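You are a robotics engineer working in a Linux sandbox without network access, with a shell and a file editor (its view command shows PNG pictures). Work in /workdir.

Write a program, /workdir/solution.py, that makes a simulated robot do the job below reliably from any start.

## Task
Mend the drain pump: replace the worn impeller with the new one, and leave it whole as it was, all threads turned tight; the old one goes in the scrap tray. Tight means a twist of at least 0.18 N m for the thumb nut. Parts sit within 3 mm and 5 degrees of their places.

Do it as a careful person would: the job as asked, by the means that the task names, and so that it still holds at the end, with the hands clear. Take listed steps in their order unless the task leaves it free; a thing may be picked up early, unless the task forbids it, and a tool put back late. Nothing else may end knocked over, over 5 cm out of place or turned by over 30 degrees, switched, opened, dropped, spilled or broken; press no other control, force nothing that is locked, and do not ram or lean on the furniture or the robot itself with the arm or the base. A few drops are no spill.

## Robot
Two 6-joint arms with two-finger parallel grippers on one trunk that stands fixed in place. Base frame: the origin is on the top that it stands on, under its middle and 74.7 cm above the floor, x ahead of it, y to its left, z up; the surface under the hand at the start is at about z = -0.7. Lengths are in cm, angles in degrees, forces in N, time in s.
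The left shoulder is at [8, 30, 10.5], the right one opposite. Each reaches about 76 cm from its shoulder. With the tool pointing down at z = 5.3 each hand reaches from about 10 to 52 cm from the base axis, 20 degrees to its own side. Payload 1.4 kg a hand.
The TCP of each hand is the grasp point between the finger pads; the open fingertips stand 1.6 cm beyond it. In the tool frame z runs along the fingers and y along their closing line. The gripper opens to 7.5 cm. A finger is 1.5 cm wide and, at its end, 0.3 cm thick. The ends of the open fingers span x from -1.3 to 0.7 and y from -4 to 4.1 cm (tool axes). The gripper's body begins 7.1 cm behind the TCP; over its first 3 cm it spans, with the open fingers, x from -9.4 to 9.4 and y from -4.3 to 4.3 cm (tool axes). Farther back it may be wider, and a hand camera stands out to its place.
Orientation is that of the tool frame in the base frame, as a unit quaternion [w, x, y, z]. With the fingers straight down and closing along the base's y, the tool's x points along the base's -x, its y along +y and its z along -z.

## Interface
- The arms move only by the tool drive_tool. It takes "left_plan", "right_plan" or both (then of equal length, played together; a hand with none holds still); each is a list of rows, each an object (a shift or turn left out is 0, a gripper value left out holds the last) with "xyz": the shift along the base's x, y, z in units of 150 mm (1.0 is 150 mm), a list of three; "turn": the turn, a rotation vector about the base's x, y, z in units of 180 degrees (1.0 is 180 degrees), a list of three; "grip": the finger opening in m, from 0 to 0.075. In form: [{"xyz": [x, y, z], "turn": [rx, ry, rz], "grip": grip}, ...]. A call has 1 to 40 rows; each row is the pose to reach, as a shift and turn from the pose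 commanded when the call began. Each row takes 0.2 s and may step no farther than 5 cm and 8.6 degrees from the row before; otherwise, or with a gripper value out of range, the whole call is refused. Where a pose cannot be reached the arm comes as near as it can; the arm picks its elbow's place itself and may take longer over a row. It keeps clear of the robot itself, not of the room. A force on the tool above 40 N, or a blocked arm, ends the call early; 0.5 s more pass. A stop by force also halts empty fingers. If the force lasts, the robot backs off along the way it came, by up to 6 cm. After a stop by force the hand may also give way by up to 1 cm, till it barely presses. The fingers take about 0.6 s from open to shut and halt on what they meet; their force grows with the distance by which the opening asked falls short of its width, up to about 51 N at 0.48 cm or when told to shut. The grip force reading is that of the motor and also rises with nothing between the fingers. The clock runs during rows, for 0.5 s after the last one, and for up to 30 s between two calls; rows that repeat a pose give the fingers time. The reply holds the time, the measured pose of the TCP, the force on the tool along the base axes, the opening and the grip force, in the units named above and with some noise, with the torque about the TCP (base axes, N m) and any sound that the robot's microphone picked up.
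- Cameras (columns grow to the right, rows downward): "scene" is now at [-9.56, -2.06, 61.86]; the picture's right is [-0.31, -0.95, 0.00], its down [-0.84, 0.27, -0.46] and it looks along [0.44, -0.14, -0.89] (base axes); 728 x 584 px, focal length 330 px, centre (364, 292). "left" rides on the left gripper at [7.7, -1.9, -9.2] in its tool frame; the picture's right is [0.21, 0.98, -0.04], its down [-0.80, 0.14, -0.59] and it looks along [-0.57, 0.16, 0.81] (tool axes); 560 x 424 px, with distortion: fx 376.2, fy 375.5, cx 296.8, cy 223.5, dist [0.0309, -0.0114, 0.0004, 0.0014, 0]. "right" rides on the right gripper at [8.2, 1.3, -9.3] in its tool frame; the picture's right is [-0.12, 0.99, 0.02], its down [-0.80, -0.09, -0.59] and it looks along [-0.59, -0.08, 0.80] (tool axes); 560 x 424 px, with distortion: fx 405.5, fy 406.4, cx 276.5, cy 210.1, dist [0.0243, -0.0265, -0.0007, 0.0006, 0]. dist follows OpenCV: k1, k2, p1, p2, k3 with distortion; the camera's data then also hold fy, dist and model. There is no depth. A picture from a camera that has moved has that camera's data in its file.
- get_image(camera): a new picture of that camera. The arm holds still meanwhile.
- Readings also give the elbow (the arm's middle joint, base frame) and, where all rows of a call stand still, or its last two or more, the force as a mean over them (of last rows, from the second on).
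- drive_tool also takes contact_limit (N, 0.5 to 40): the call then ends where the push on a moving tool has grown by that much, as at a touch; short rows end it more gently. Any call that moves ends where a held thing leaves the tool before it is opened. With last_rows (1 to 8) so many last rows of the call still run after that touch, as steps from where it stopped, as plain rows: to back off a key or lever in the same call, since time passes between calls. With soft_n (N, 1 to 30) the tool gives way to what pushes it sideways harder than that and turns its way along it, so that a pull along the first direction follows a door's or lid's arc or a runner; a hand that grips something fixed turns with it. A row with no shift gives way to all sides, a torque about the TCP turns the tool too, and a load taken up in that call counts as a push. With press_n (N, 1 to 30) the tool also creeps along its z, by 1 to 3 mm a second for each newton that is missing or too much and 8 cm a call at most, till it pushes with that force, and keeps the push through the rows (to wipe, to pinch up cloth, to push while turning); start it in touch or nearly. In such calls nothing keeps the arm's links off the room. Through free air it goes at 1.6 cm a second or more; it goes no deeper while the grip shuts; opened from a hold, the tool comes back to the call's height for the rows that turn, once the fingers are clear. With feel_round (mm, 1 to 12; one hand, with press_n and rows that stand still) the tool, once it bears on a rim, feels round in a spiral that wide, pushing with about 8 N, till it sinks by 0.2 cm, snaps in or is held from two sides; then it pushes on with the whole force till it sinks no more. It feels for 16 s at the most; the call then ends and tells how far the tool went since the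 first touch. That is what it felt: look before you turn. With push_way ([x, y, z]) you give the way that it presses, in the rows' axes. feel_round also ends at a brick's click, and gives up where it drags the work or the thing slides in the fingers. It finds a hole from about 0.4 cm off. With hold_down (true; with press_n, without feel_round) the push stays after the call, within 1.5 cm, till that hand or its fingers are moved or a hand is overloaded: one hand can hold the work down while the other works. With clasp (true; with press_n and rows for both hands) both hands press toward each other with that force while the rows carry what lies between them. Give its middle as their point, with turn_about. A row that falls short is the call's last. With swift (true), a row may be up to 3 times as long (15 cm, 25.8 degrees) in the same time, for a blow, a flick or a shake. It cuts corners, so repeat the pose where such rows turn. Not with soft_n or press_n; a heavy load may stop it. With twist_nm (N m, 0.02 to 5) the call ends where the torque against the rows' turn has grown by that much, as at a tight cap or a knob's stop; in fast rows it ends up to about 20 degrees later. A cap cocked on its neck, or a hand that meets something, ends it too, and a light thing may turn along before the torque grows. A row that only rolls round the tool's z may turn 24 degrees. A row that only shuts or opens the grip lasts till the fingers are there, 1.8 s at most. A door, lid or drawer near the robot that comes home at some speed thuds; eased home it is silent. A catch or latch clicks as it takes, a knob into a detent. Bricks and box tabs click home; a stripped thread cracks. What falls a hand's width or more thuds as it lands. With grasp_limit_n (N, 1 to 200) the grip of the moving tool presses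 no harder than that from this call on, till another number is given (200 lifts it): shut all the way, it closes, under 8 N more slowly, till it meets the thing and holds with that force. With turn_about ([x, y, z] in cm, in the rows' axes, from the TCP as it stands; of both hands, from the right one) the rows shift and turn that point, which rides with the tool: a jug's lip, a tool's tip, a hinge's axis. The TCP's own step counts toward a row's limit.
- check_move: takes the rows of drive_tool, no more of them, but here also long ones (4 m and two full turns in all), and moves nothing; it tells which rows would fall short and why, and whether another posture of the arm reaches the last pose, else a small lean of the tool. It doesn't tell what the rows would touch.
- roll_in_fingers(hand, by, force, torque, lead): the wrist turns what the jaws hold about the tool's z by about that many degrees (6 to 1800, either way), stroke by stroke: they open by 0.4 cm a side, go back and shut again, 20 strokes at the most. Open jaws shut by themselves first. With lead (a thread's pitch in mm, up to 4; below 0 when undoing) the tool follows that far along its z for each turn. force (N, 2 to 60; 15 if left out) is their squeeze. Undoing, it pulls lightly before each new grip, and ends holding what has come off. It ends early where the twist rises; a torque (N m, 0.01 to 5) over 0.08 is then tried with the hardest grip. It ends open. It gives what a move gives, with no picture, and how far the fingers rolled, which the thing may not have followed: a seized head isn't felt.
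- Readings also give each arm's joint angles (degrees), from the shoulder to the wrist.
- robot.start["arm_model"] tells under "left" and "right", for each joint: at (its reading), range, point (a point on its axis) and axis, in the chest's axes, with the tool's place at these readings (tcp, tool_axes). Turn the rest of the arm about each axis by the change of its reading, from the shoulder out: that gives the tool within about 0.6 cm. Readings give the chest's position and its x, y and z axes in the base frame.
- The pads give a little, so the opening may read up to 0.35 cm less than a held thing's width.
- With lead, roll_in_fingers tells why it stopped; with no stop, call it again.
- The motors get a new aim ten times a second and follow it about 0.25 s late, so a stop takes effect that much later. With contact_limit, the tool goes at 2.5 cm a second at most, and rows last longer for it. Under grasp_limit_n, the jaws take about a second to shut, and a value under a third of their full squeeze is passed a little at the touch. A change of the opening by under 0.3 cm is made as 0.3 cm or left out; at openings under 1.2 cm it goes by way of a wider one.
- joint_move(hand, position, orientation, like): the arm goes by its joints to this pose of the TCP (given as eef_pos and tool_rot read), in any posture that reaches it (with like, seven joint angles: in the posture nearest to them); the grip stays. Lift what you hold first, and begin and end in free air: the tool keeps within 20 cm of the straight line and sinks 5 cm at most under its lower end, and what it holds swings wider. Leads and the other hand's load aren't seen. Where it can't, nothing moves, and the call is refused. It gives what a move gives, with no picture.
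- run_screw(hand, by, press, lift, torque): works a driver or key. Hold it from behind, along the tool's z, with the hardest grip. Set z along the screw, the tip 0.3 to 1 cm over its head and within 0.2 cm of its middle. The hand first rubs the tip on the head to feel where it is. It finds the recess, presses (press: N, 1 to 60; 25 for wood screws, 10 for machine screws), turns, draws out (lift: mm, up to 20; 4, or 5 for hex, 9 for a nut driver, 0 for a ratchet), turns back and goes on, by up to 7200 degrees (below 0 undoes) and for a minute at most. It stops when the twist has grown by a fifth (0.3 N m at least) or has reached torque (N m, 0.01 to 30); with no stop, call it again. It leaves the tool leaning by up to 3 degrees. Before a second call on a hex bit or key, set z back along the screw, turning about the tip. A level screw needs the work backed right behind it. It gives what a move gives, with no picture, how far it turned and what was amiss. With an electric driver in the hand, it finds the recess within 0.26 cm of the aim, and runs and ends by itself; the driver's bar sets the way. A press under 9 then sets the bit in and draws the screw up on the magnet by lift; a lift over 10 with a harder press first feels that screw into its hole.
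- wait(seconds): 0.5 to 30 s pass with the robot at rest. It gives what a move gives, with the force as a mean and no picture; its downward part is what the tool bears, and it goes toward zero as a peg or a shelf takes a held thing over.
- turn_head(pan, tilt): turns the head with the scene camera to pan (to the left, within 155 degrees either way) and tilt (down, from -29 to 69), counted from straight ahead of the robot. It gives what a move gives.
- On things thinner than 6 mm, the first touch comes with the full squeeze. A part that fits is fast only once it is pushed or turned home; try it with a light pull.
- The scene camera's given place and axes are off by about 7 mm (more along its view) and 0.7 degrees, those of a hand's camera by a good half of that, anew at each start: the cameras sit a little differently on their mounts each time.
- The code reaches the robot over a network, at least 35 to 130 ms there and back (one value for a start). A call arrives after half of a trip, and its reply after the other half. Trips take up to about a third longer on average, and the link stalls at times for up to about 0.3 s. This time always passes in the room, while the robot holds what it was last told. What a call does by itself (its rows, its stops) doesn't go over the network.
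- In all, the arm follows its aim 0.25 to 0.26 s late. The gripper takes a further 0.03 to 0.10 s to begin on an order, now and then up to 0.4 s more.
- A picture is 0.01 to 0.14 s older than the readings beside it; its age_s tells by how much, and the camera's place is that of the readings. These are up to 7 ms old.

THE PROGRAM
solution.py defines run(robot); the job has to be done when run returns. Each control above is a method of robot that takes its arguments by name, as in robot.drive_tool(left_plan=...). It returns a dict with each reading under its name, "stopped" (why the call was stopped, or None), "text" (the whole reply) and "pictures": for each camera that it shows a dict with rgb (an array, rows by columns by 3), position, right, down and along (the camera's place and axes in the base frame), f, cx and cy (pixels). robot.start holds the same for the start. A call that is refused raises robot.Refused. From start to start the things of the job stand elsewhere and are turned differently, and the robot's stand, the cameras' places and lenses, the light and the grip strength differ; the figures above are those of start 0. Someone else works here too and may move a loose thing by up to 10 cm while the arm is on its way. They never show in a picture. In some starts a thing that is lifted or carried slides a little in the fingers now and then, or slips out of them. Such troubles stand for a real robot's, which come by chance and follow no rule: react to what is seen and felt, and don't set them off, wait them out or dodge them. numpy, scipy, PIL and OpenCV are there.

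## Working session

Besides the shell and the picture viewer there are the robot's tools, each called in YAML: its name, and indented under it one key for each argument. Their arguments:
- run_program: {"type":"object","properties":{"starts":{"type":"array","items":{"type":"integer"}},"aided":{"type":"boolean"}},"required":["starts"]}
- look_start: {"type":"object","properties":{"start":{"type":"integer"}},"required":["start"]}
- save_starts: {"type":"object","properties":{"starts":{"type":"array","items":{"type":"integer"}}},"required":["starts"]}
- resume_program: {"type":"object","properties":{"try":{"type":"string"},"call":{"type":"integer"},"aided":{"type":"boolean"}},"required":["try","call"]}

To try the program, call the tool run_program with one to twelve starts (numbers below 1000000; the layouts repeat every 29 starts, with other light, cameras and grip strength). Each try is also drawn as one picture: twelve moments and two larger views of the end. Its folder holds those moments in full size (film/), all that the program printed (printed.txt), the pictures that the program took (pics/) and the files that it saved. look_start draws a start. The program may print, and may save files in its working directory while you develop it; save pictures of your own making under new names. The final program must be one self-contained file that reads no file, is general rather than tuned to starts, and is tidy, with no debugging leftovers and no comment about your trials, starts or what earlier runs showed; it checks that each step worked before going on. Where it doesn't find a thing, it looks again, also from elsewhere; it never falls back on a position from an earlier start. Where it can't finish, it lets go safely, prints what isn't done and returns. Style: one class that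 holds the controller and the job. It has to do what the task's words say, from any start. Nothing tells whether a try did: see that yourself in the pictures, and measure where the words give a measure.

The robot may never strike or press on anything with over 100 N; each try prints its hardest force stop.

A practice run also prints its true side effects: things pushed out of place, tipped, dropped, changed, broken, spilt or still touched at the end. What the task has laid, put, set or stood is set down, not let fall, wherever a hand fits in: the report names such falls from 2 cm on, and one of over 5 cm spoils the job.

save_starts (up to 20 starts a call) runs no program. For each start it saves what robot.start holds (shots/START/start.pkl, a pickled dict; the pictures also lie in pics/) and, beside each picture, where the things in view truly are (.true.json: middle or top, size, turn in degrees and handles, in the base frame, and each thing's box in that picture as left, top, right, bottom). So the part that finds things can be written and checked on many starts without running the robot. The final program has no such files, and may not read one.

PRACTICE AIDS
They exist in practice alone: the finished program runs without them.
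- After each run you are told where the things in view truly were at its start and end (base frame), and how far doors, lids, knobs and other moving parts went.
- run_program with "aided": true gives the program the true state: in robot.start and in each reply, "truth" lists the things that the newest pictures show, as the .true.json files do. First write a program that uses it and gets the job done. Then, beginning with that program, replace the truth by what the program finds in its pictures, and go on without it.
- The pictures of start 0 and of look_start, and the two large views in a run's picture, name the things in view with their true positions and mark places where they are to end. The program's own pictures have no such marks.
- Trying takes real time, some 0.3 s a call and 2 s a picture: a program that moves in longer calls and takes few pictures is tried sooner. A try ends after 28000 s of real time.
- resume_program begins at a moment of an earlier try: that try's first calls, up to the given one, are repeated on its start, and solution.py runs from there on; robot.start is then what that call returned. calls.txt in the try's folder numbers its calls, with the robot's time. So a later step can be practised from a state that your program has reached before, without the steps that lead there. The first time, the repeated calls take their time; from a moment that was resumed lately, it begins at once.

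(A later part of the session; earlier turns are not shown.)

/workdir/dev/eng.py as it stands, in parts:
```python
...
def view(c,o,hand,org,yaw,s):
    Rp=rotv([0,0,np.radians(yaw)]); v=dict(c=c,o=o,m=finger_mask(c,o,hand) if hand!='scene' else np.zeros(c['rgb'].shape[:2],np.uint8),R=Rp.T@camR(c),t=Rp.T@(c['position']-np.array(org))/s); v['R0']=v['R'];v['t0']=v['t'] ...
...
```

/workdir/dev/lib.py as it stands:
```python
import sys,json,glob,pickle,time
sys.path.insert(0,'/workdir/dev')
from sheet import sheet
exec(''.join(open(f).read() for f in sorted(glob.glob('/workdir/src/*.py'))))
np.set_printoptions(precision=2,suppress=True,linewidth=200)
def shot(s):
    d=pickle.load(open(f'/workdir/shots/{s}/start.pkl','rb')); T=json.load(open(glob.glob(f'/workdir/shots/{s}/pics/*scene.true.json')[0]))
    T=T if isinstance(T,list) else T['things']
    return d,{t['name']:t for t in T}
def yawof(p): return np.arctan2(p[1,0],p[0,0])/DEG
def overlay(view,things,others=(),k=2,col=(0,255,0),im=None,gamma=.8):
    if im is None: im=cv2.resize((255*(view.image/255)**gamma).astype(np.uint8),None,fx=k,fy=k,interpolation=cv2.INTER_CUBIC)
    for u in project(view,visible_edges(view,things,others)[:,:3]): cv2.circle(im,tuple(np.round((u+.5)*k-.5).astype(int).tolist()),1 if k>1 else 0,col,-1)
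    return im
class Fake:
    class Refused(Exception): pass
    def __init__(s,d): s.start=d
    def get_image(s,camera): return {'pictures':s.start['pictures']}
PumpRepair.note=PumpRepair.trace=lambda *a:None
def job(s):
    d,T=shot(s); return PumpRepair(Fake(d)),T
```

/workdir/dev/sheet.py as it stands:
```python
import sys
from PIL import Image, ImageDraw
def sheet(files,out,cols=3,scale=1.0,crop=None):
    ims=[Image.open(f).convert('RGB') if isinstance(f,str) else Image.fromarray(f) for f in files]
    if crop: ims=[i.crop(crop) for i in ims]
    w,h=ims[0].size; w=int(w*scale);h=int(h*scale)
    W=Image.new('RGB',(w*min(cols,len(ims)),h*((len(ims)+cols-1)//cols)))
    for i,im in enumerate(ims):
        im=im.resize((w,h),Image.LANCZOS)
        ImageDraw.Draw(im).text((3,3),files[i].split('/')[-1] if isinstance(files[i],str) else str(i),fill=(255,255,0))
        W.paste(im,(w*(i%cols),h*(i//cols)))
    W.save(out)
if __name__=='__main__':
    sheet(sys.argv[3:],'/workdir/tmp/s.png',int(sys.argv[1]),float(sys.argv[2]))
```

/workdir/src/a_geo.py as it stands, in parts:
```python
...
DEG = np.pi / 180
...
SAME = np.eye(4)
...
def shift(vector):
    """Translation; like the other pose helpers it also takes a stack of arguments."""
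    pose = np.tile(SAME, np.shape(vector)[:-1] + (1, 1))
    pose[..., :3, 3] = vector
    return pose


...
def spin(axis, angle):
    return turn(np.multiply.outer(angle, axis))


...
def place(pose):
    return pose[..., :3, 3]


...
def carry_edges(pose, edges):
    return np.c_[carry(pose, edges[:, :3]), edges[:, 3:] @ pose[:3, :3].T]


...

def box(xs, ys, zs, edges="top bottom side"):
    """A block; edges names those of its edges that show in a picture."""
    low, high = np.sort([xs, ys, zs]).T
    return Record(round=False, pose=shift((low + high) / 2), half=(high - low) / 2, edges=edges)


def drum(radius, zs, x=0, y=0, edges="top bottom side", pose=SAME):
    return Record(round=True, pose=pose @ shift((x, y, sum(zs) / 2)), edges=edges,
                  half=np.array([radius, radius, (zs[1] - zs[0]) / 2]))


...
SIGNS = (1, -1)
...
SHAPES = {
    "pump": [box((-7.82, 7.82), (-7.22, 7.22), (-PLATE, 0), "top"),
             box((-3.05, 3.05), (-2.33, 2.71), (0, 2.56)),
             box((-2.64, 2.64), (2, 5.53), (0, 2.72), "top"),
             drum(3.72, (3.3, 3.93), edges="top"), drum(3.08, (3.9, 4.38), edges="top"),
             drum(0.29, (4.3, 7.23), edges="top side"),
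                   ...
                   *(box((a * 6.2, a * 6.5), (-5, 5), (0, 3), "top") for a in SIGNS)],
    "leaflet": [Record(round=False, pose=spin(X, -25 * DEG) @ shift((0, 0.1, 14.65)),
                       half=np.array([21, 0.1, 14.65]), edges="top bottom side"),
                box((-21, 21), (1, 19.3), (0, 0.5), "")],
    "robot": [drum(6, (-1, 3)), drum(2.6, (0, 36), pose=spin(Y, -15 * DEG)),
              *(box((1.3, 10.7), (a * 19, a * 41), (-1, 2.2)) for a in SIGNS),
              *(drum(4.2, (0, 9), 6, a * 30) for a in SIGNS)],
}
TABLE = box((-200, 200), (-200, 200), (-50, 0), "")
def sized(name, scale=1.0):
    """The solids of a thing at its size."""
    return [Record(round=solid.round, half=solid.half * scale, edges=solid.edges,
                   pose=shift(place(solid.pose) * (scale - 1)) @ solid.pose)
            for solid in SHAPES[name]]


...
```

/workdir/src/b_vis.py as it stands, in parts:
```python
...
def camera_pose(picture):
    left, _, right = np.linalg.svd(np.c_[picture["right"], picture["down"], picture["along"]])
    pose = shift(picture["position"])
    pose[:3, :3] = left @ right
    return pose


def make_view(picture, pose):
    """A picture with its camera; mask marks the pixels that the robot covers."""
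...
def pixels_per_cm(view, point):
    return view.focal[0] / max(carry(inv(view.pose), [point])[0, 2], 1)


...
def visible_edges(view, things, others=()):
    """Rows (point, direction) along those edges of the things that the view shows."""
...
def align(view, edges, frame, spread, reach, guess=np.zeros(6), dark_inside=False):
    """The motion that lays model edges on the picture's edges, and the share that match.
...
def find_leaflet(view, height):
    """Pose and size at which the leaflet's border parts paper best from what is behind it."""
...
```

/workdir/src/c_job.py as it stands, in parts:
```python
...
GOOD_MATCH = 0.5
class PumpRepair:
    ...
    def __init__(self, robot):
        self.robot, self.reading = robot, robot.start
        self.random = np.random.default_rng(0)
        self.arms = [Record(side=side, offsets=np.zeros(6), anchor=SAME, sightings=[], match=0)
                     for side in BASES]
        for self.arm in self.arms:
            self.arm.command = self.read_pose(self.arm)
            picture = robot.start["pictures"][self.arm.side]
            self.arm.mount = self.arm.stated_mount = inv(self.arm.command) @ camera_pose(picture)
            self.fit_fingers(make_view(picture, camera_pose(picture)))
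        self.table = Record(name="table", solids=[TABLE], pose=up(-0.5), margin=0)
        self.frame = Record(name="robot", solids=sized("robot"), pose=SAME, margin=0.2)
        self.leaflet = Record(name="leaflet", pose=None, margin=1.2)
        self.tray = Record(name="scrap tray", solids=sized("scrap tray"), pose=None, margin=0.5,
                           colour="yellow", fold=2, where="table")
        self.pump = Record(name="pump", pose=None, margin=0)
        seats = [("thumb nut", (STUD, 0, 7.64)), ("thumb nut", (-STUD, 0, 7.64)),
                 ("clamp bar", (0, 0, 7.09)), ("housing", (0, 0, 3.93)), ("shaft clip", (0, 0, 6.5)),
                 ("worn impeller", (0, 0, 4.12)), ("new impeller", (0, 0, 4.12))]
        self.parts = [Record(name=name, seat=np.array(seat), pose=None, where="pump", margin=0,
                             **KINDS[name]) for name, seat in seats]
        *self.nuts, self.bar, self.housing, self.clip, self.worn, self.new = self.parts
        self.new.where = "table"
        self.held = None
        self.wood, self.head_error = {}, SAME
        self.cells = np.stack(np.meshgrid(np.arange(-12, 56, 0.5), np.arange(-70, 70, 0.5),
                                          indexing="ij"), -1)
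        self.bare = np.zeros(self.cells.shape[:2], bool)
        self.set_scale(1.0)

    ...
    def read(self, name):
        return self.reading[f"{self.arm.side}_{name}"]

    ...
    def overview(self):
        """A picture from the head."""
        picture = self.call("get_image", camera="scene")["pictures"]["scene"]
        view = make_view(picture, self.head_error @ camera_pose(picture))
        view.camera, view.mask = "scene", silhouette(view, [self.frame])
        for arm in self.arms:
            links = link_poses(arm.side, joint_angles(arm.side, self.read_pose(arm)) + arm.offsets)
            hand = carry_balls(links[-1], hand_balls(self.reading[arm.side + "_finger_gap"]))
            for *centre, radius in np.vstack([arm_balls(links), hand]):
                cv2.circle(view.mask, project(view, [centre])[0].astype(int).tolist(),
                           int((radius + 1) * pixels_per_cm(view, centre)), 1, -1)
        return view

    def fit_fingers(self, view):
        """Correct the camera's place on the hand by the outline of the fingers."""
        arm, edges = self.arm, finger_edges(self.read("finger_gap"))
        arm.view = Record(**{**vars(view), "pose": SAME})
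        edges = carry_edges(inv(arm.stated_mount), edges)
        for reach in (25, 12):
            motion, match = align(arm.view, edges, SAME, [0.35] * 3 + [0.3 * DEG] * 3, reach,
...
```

View /workdir/tmp/s.png

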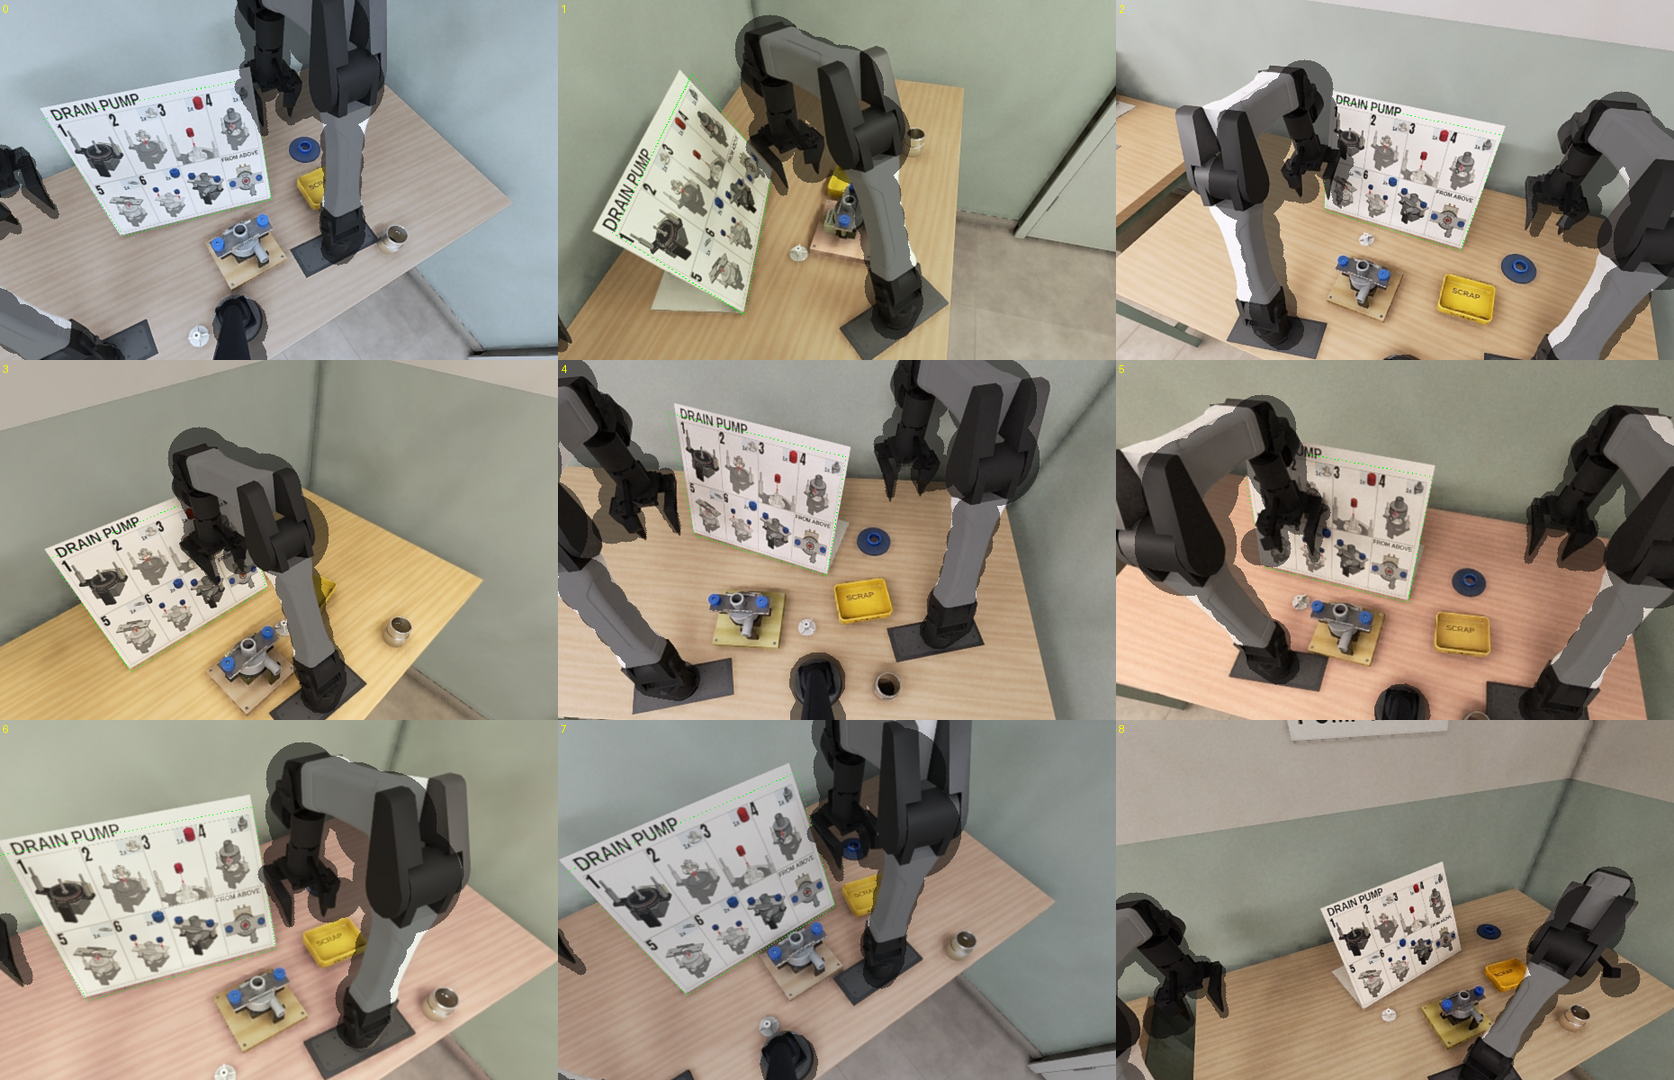

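```bash
cd /workdir && python - <<'E'
import re
g=open('src/a_geo.py').read()
g=g.replace('''    "robot": [drum(6, (-1, 3)), drum(2.6, (0, 36), pose=spin(Y, -15 * DEG)),
              *(box((1.3, 10.7), (a * 19, a * 41), (-1, 2.2)) for a in SIGNS),
              *(drum(4.2, (0, 9), 6, a * 30) for a in SIGNS)],
''','''    "trunk": [drum(6, (-1, 2)), drum(4.6, (0, 5)), drum(2.4, (0, 36), pose=spin(Y, -15 * DEG)),
              *(drum(4.2, (0, 9), 6, a * 30) for a in SIGNS)],
    "foot plates": [box((1.6, 10.4), (a * 18.9, a * 41.1), (-1, 0), "top") for a in SIGNS],
''')
open('src/a_geo.py','w').write(g)
c=open('src/c_job.py').read()
c=c.replace('''        self.frame = Record(name="robot", solids=sized("robot"), pose=SAME, margin=0.2)
''','''        self.frame = Record(name="trunk", solids=sized("trunk"), pose=SAME, margin=0.2)
        self.feet = Record(name="foot plates", solids=sized("foot plates"), pose=SAME, margin=0.2)
''')
c=c.replace('''        view = make_view(picture, self.head_error @ camera_pose(picture))
''','''        view = make_view(picture, camera_pose(picture))
''')
c=c.replace('''                           int((radius + 1) * pixels_per_cm(view, centre)), 1, -1)
        return view
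''','''                           int((radius + 1) * pixels_per_cm(view, centre)), 1, -1)
        edges = carry_edges(inv(view.pose), visible_edges(view, [self.feet]))
        motion, match = align(view, edges, view.pose, [0.5, 0.5, 1] + [0.5 * DEG] * 3, 10,
                              dark_inside=True)
        if match > GOOD_MATCH:
            view.pose = inv(motion) @ view.pose
        self.note("overview", match, len(edges))  #D
        return view
''')
open('src/c_job.py','w').write(c)
E
cat > tmp/a4.py <<'E'
exec(open('/workdir/dev/lib.py').read())
R=[]
for s in range(0,40,2):
    j,T=job(s); v=j.overview()
    if 'leaflet' not in T: continue
    t=T['leaflet']; k=t['size'][0]/42
    pose=shift((*t['centre'][:2],t['foot_top_z'][0]))@spin(Z,t['yaw']*DEG)@shift((0,-t['size'][1]/2,0))
    r=[]
    for lean in (14,16,17,18,19,20,22):
        L=26.5/np.cos(lean*DEG)/2
        SHAPES['leaflet'][0]=Record(round=False,pose=spin(X,-lean*DEG)@shift((0,.1,L)),half=np.array([21,.1,L]),edges='top bottom side')
        th=Record(pose=pose,solids=sized('leaflet',k))
        m,match=align(v,carry_edges(inv(pose),visible_edges(v,[th])),pose,[.5,.5,.1,.1*DEG,.1*DEG,1*DEG],8)
        r+=[match,place(inv(pose)@m@pose)[1]]
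    R.append(r)
print(np.mean(R,0).reshape(-1,2).T)
E
python tmp/a4.py
```

```text
[[0.55 0.54 0.54 0.63 0.71 0.76 0.62]
 [0.72 0.73 0.71 0.92 0.78 0.71 0.43]]
```

```bash
cd /workdir && python - <<'E'
g=open('src/a_geo.py').read()
g=g.replace('''    "leaflet": [Record(round=False, pose=spin(X, -25 * DEG) @ shift((0, 0.1, 14.65)),
                       half=np.array([21, 0.1, 14.65]), edges="top bottom side"),
                box((-21, 21), (1, 19.3), (0, 0.5), "")],
''','''    "leaflet": [box((-21, 21), (0, 0.2), (0, 28.2), pose=spin(X, -20 * DEG)),
                box((-21, 21), (1, 18.6), (0, 0.5), "")],
''')
g=g.replace('''def box(xs, ys, zs, edges="top bottom side"):
    """A block; edges names those of its edges that show in a picture."""
    low, high = np.sort([xs, ys, zs]).T
    return Record(round=False, pose=shift((low + high) / 2), half=(high - low) / 2, edges=edges)
''','''def box(xs, ys, zs, edges="top bottom side", pose=SAME):
    """A block; edges names those of its edges that show in a picture."""
    low, high = np.sort([xs, ys, zs]).T
    return Record(round=False, pose=pose @ shift((low + high) / 2), edges=edges,
                  half=(high - low) / 2)
''')
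open('src/a_geo.py','w').write(g)
E
cat > tmp/a5.py <<'E'
exec(open('/workdir/dev/lib.py').read())
R=[]
for s in range(0,40):
    j,T=job(s); v=j.overview()
    if 'leaflet' not in T: continue
    t=T['leaflet']; k=t['size'][0]/42
    pose=shift((*t['centre'][:2],t['foot_top_z'][0]))@spin(Z,t['yaw']*DEG)@shift((0,-t['size'][1]/2,0))
    p,size=find_leaflet(v,-.5); e=inv(pose)@p
    R.append([*place(e)[:2],yawof(e),(size-k)*42]); print(s,np.array(R[-1]),end=' | ' if s%3 else '\n')
print(np.mean(R,0),np.std(R,0))
E
time python tmp/a5.py
```

```text
0 [-5.6  11.66 -6.36 -3.22]
1 [ 3.89 11.91  1.57 -3.78] | 2 [-0.03  1.   -0.66  0.44] | 3 [ 4.45 14.49  1.8  -6.15]
4 [-1.65  1.06  1.2   4.56] | 5 [ 1.91  8.95  0.63 -3.45] | 6 [ 2.2   0.56 -0.65  4.57]
7 [ 1.57 11.54  0.02 -3.55] | 8 [ 5.87 10.23  0.95 -3.69] | 9 [-1.37  2.24 -6.46  1.6 ]
11 [ 2.19 12.24  0.5  -3.78] | 12 [ 1.77  0.92 -0.62  3.98]
13 [1.69 0.91 0.27 3.91] | 14 [-1.78  0.65 -0.45  4.89] | 15 [-1.39  0.76 -0.58  3.63]
16 [ 1.82  0.96 -0.37  4.1 ] | 17 [ 1.06  1.1  -0.35  3.31] | 18 [-1.89  1.01 -0.59  4.41]
19 [ 5.57 10.13  1.58 -3.25] | 20 [ 1.85 16.18 -1.86 -7.72] | 21 [1.67 0.68 0.74 3.6 ]
22 [-0.02  0.94 -0.29 -0.21] | 23 [ 1.83  0.83 -1.65  3.86] | 24 [-1.99  0.55 -0.31  4.67]
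25 [-1.99  1.15 -0.13  3.9 ] | 26 [-2.06  0.84  0.09  4.03] | 27 [ 1.22 13.27 -1.62 -5.07]
28 [ 1.56  1.12 -0.23  3.91] | 29 [-5.81 11.71 -6.26 -3.26] | 30 [-5.85 11.45 -2.05 -3.46]
31 [-0.15  0.66 -1.34 -0.48] | 32 [ 2.65 12.16 -0.96 -3.97] | 33 [-1.96  1.04  0.36  4.38]
34 [-1.68  0.36  0.31 -1.29] | 35 [0.71 3.3  0.63 1.76] | 36 [ 1.65 11.44 -0.05 -3.63]
37 [-4.55 12.24 -1.6  -4.94] | 38 [ 0.13  0.91 -1.    0.01] | [ 0.2   5.35 -0.68  0.12] [2.81 5.47 1.91 3.86]
real	0m9.320s
user	0m8.909s
sys	0m0.432s
```

```bash
cd /workdir && sed -i 's/for lean in (14,16,17,18,19,20,22)/for lean in (27,28,29,30,31,32,33,35)/' tmp/a4.py && python tmp/a4.py
```

```text
[[ 0.63  0.67  0.86  0.93  0.83  0.83  0.79  0.68]
 [ 0.69  0.72  0.73  0.67  0.14 -0.6  -1.08 -1.51]]
```

```bash
cd /workdir && python - <<'E'
g=open('src/a_geo.py').read()
g=g.replace('''box((-21, 21), (0, 0.2), (0, 28.2), pose=spin(X, -20 * DEG)),
                box((-21, 21), (1, 18.6), (0, 0.5), "")]''','''box((-21, 21), (0, 0.2), (0, 30.6), pose=spin(X, -30 * DEG)),
                box((-21, 21), (-0.7, 18.6), (0, 0.5), "")]''')
open('src/a_geo.py','w').write(g)
E
sed -i "s|-t\['size'\]\[1\]/2,0|-t['size'][1]/2+.7,0|" tmp/a5.py; python tmp/a5.py
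```

```text
0 [ 0.04 -0.24 -0.03  0.44]
1 [-0.33 -0.36 -0.31  0.31] | 2 [-0.34 -0.07  0.01  0.65] | 3 [ 0.06 -0.42  0.04 -0.34]
4 [-0.27 -0.13  0.18  0.63] | 5 [ 0.69 -0.57 -0.83  0.34] | 6 [ 0.42 -0.31  0.41  0.25]
7 [-0.08 -0.35  0.4   0.29] | 8 [-0.01 -0.35 -0.12 -0.04] | 9 [-0.29 -0.17  0.28  0.39]
11 [ 0.46  0.1   0.45 -0.16] | 12 [ 0.2  -0.13 -0.61  0.3 ]
13 [ 0.42 -0.1  -0.29  0.47] | 14 [-0.38 -0.26  0.99  0.27] | 15 [-0.   -0.4   1.04 -0.14]
16 [ 0.28  0.05 -0.31  0.43] | 17 [-0.04 -0.1  -0.29  0.24] | 18 [-0.51  0.08  0.6   0.4 ]
19 [0.07 0.03 0.32 0.54] | 20 [ 0.17  0.17 -1.58 -0.32] | 21 [ 0.11 -0.47  0.74 -0.07]
22 [-0.14 -0.36 -0.39  0.32] | 23 [0.11 0.05 0.06 0.44] | 24 [-0.54 -0.18  0.47  0.3 ]
25 [-0.23  0.09 -1.16  0.46] | 26 [-0.05 -0.34  0.25  0.08] | 27 [-0.6  -0.07  0.39  0.39]
28 [-0.09 -0.01  0.7   0.32] | 29 [ 0.   -0.52  0.24  0.13] | 30 [-0.14 -0.17  0.1   0.46]
31 [-0.2  -0.01  0.14  0.67] | 32 [ 0.41 -0.08  0.3  -0.18] | 33 [-0.1  -0.12  0.35  0.59]
34 [-0.01 -0.32 -0.47 -0.06] | 35 [ 0.31 -0.21  0.22  0.03] | 36 [ 0.14 -0.24  1.43  0.08]
37 [-0.17 -0.58 -0.39  0.08] | 38 [-0.06 -0.12  0.04  0.56] | [-0.02 -0.19  0.09  0.25] [0.29 0.19 0.58 0.27]
```

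```bash
cd /workdir
cat > tmp/a6.py <<'E'
exec(open('/workdir/dev/lib.py').read())
for s in list(range(0,29))+[29,30,31]:
    d,T=shot(s); o=''
    for n in ('trim sleeve','dust filter'):
        if n in T:
            c=np.array(T[n]['centre'][:2]); o+=f" | {n[:4]} {c} "+' '.join('%d'%norm(c-T[m]['centre'][:2]) if m in T else '--' for m in ('clamp bar','new impeller','scrap tray'))
    print(s,o)
print(T['trim sleeve']['size'],shot(2)[1]['dust filter']['size'])
E
python tmp/a6.py; ls runs/008_start29/pics | head -80 | tr '\n' ' '; ls runs/016_start2/pics | tr '\n' ' '
```

```text
0  | trim [ -3.  -38.2] 39 50 25 | dust [ 35.2 -37.6] 36 48 14
1  | trim [  4.3 -48.3] 38 46 26 | dust [ 48.7 -46. ] 42 57 21
2  | trim [ -0.2 -42. ] 36 51 22 | dust [ 36.4 -38.4] 36 59 14
3  | trim [  7.5 -13.4] 30 52 18 | dust [ 38.7 -20.1] 39 59 16
4  | trim [  3.2 -45.5] 38 52 25 | dust [ 48.2 -40.1] 41 54 20
5  | trim [ 42.1 -67.3] 35 47 22 | dust [ 72.9 -42.1] 44 47 33
6  | trim [ 12.4 -44.6] 34 33 19 | dust [ 51.5 -35.5] 39 48 20
7  | dust [ 35.3 -27.9] 41 48 20
8  | trim [ -1.5 -49.7] 40 50 27 | dust [ 43.1 -49.6] 42 60 19
9  | dust [ 39.2 -49.8] 43 58 22
10  | trim [ 10.6 -64.3] 32 52 21 | dust [ 54.8 -66.5] 45 56 24
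11  | trim [  2.6 -16.6] 33 46 20 | dust [ 35.1 -28.3] 42 43 19
12  | trim [ 14.2 -46.3] 34 27 22 | dust [ 55.1 -35.7] 40 46 21
13  | trim [  5.8 -46.1] 39 25 26 | dust [ 45.5 -32.2] 34 31 15
14  | trim [ -0.9 -14.5] 37 25 24 | dust [ 40.5 -18.8] 41 36 18
15  | dust [ 34.5 -15.4] 37 29 15
16  | trim [  5.8 -56. ] 37 28 24 | dust [ 50.6 -49. ] 40 28 21
17  | trim [ -1.4 -46. ] 35 49 21 | dust [ 38.6 -56.2] 44 59 22
18  | trim [ -1.5 -17.7] 36 60 26 | dust [ 36.  -24.7] 40 60 16
19  | trim [ 12.9 -41.5] 32 47 20 | dust [ 50.2 -39.7] 41 54 19
20  | trim [  7.1 -10.8] 31 51 18 | dust [ 38.8 -12. ] 36 51 14
21  | trim [  2.5 -45. ] 36 50 20 | dust [ 41. -49.] 45 57 24
22  | trim [ -0.4 -51.7] 39 61 23 | dust [ 36.9 -55.9] 42 61 19
23  | trim [ -1.2 -49.3] 37 52 23 | dust [ 43.6 -50.8] 41 58 21
24  | dust [ 36.1 -22.3] 39 31 19
25  | trim [  1.4 -43.2] 40 56 27 | dust [ 41.  -37.4] 38 47 14
26  | trim [ -1.9 -24.1] 37 50 25 | dust [ 43.2 -25.9] 45 46 22
27  | trim [ -0.6 -15.6] 35 52 21 | dust [ 37.5 -14.1] 36 46 17
28  | trim [ -0.9 -40.1] 37 54 26 | dust [ 41.4 -30.6] 35 53 17
29  | trim [ -3.  -38.2] 39 50 25 | dust [ 35.2 -37.6] 36 48 14
30  | trim [  4.3 -48.3] 38 46 26 | dust [ 48.7 -46. ] 42 57 21
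31  | trim [ -0.2 -42. ] 36 51 22 | dust [ 36.4 -38.4] 36 59 14
[5.6, 5.6, 5.8] [9.4, 9.4, 1.7]
000_left.json 000_left.png 000_right.json 000_right.png 000_scene.json 000_scene.png 003_right.json 003_right.png 006_right.json 006_right.png 008_right.json 008_right.png 010_right.json 010_right.png 013_right.json 013_right.png 015_right.json 015_right.png 018_right.json 018_right.png 063_right.json 063_right.png 065_right.json 065_right.png 068_right.json 068_right.png 071_right.json 071_right.png 075_right.json 075_right.png 077_right.json 077_right.png 080_right.json 080_right.png 084_right.json 084_right.png 127_right.json 127_right.png 129_right.json 129_right.png 131_right.json 131_right.png 134_right.json 134_right.png 138_right.json 138_right.png 140_right.json 140_right.png 143_right.json 143_right.png 145_right.json 145_right.png 148_right.json 148_right.png 150_right.json 150_right.png 152_right.json 152_right.png 154_right.json 154_right.png 157_right.json 157_right.png 159_right.json 159_right.png 162_right.json 162_right.png 164_right.json 164_right.png 166_right.json 166_right.png 169_right.json 169_right.png 172_right.json 172_right.png 175_right.json 175_right.png 178_right.json 178_right.png 180_right.json 180_right.png 000_left.json 000_left.png 000_right.json 000_right.png 000_scene.json 000_scene.png 008_scene.json 008_scene.png 011_right.json 011_right.png 013_right.json 013_right.png 016_right.json 016_right.png 019_right.json 019_right.png 022_right.json 022_right.png 025_right.json 025_right.png 
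```

```bash
cd /workdir/runs/008_start29/pics && ls *.png | tail -22 | tr '\n' ' '; python /workdir/dev/sheet.py 3 1 $(ls *right.png | tail -14 | sed -n '1p;4p;6p;7p;9p;11p')
```

```text
257_right.png 260_right.png 262_right.png 264_right.png 266_right.png 269_right.png 271_right.png 273_right.png 275_right.png 278_right.png 280_right.png 282_right.png 284_right.png 287_right.png 290_right.png 292_right.png 296_right.png 298_right.png 300_right.png 302_right.png 304_right.png 305_scene.png 
```

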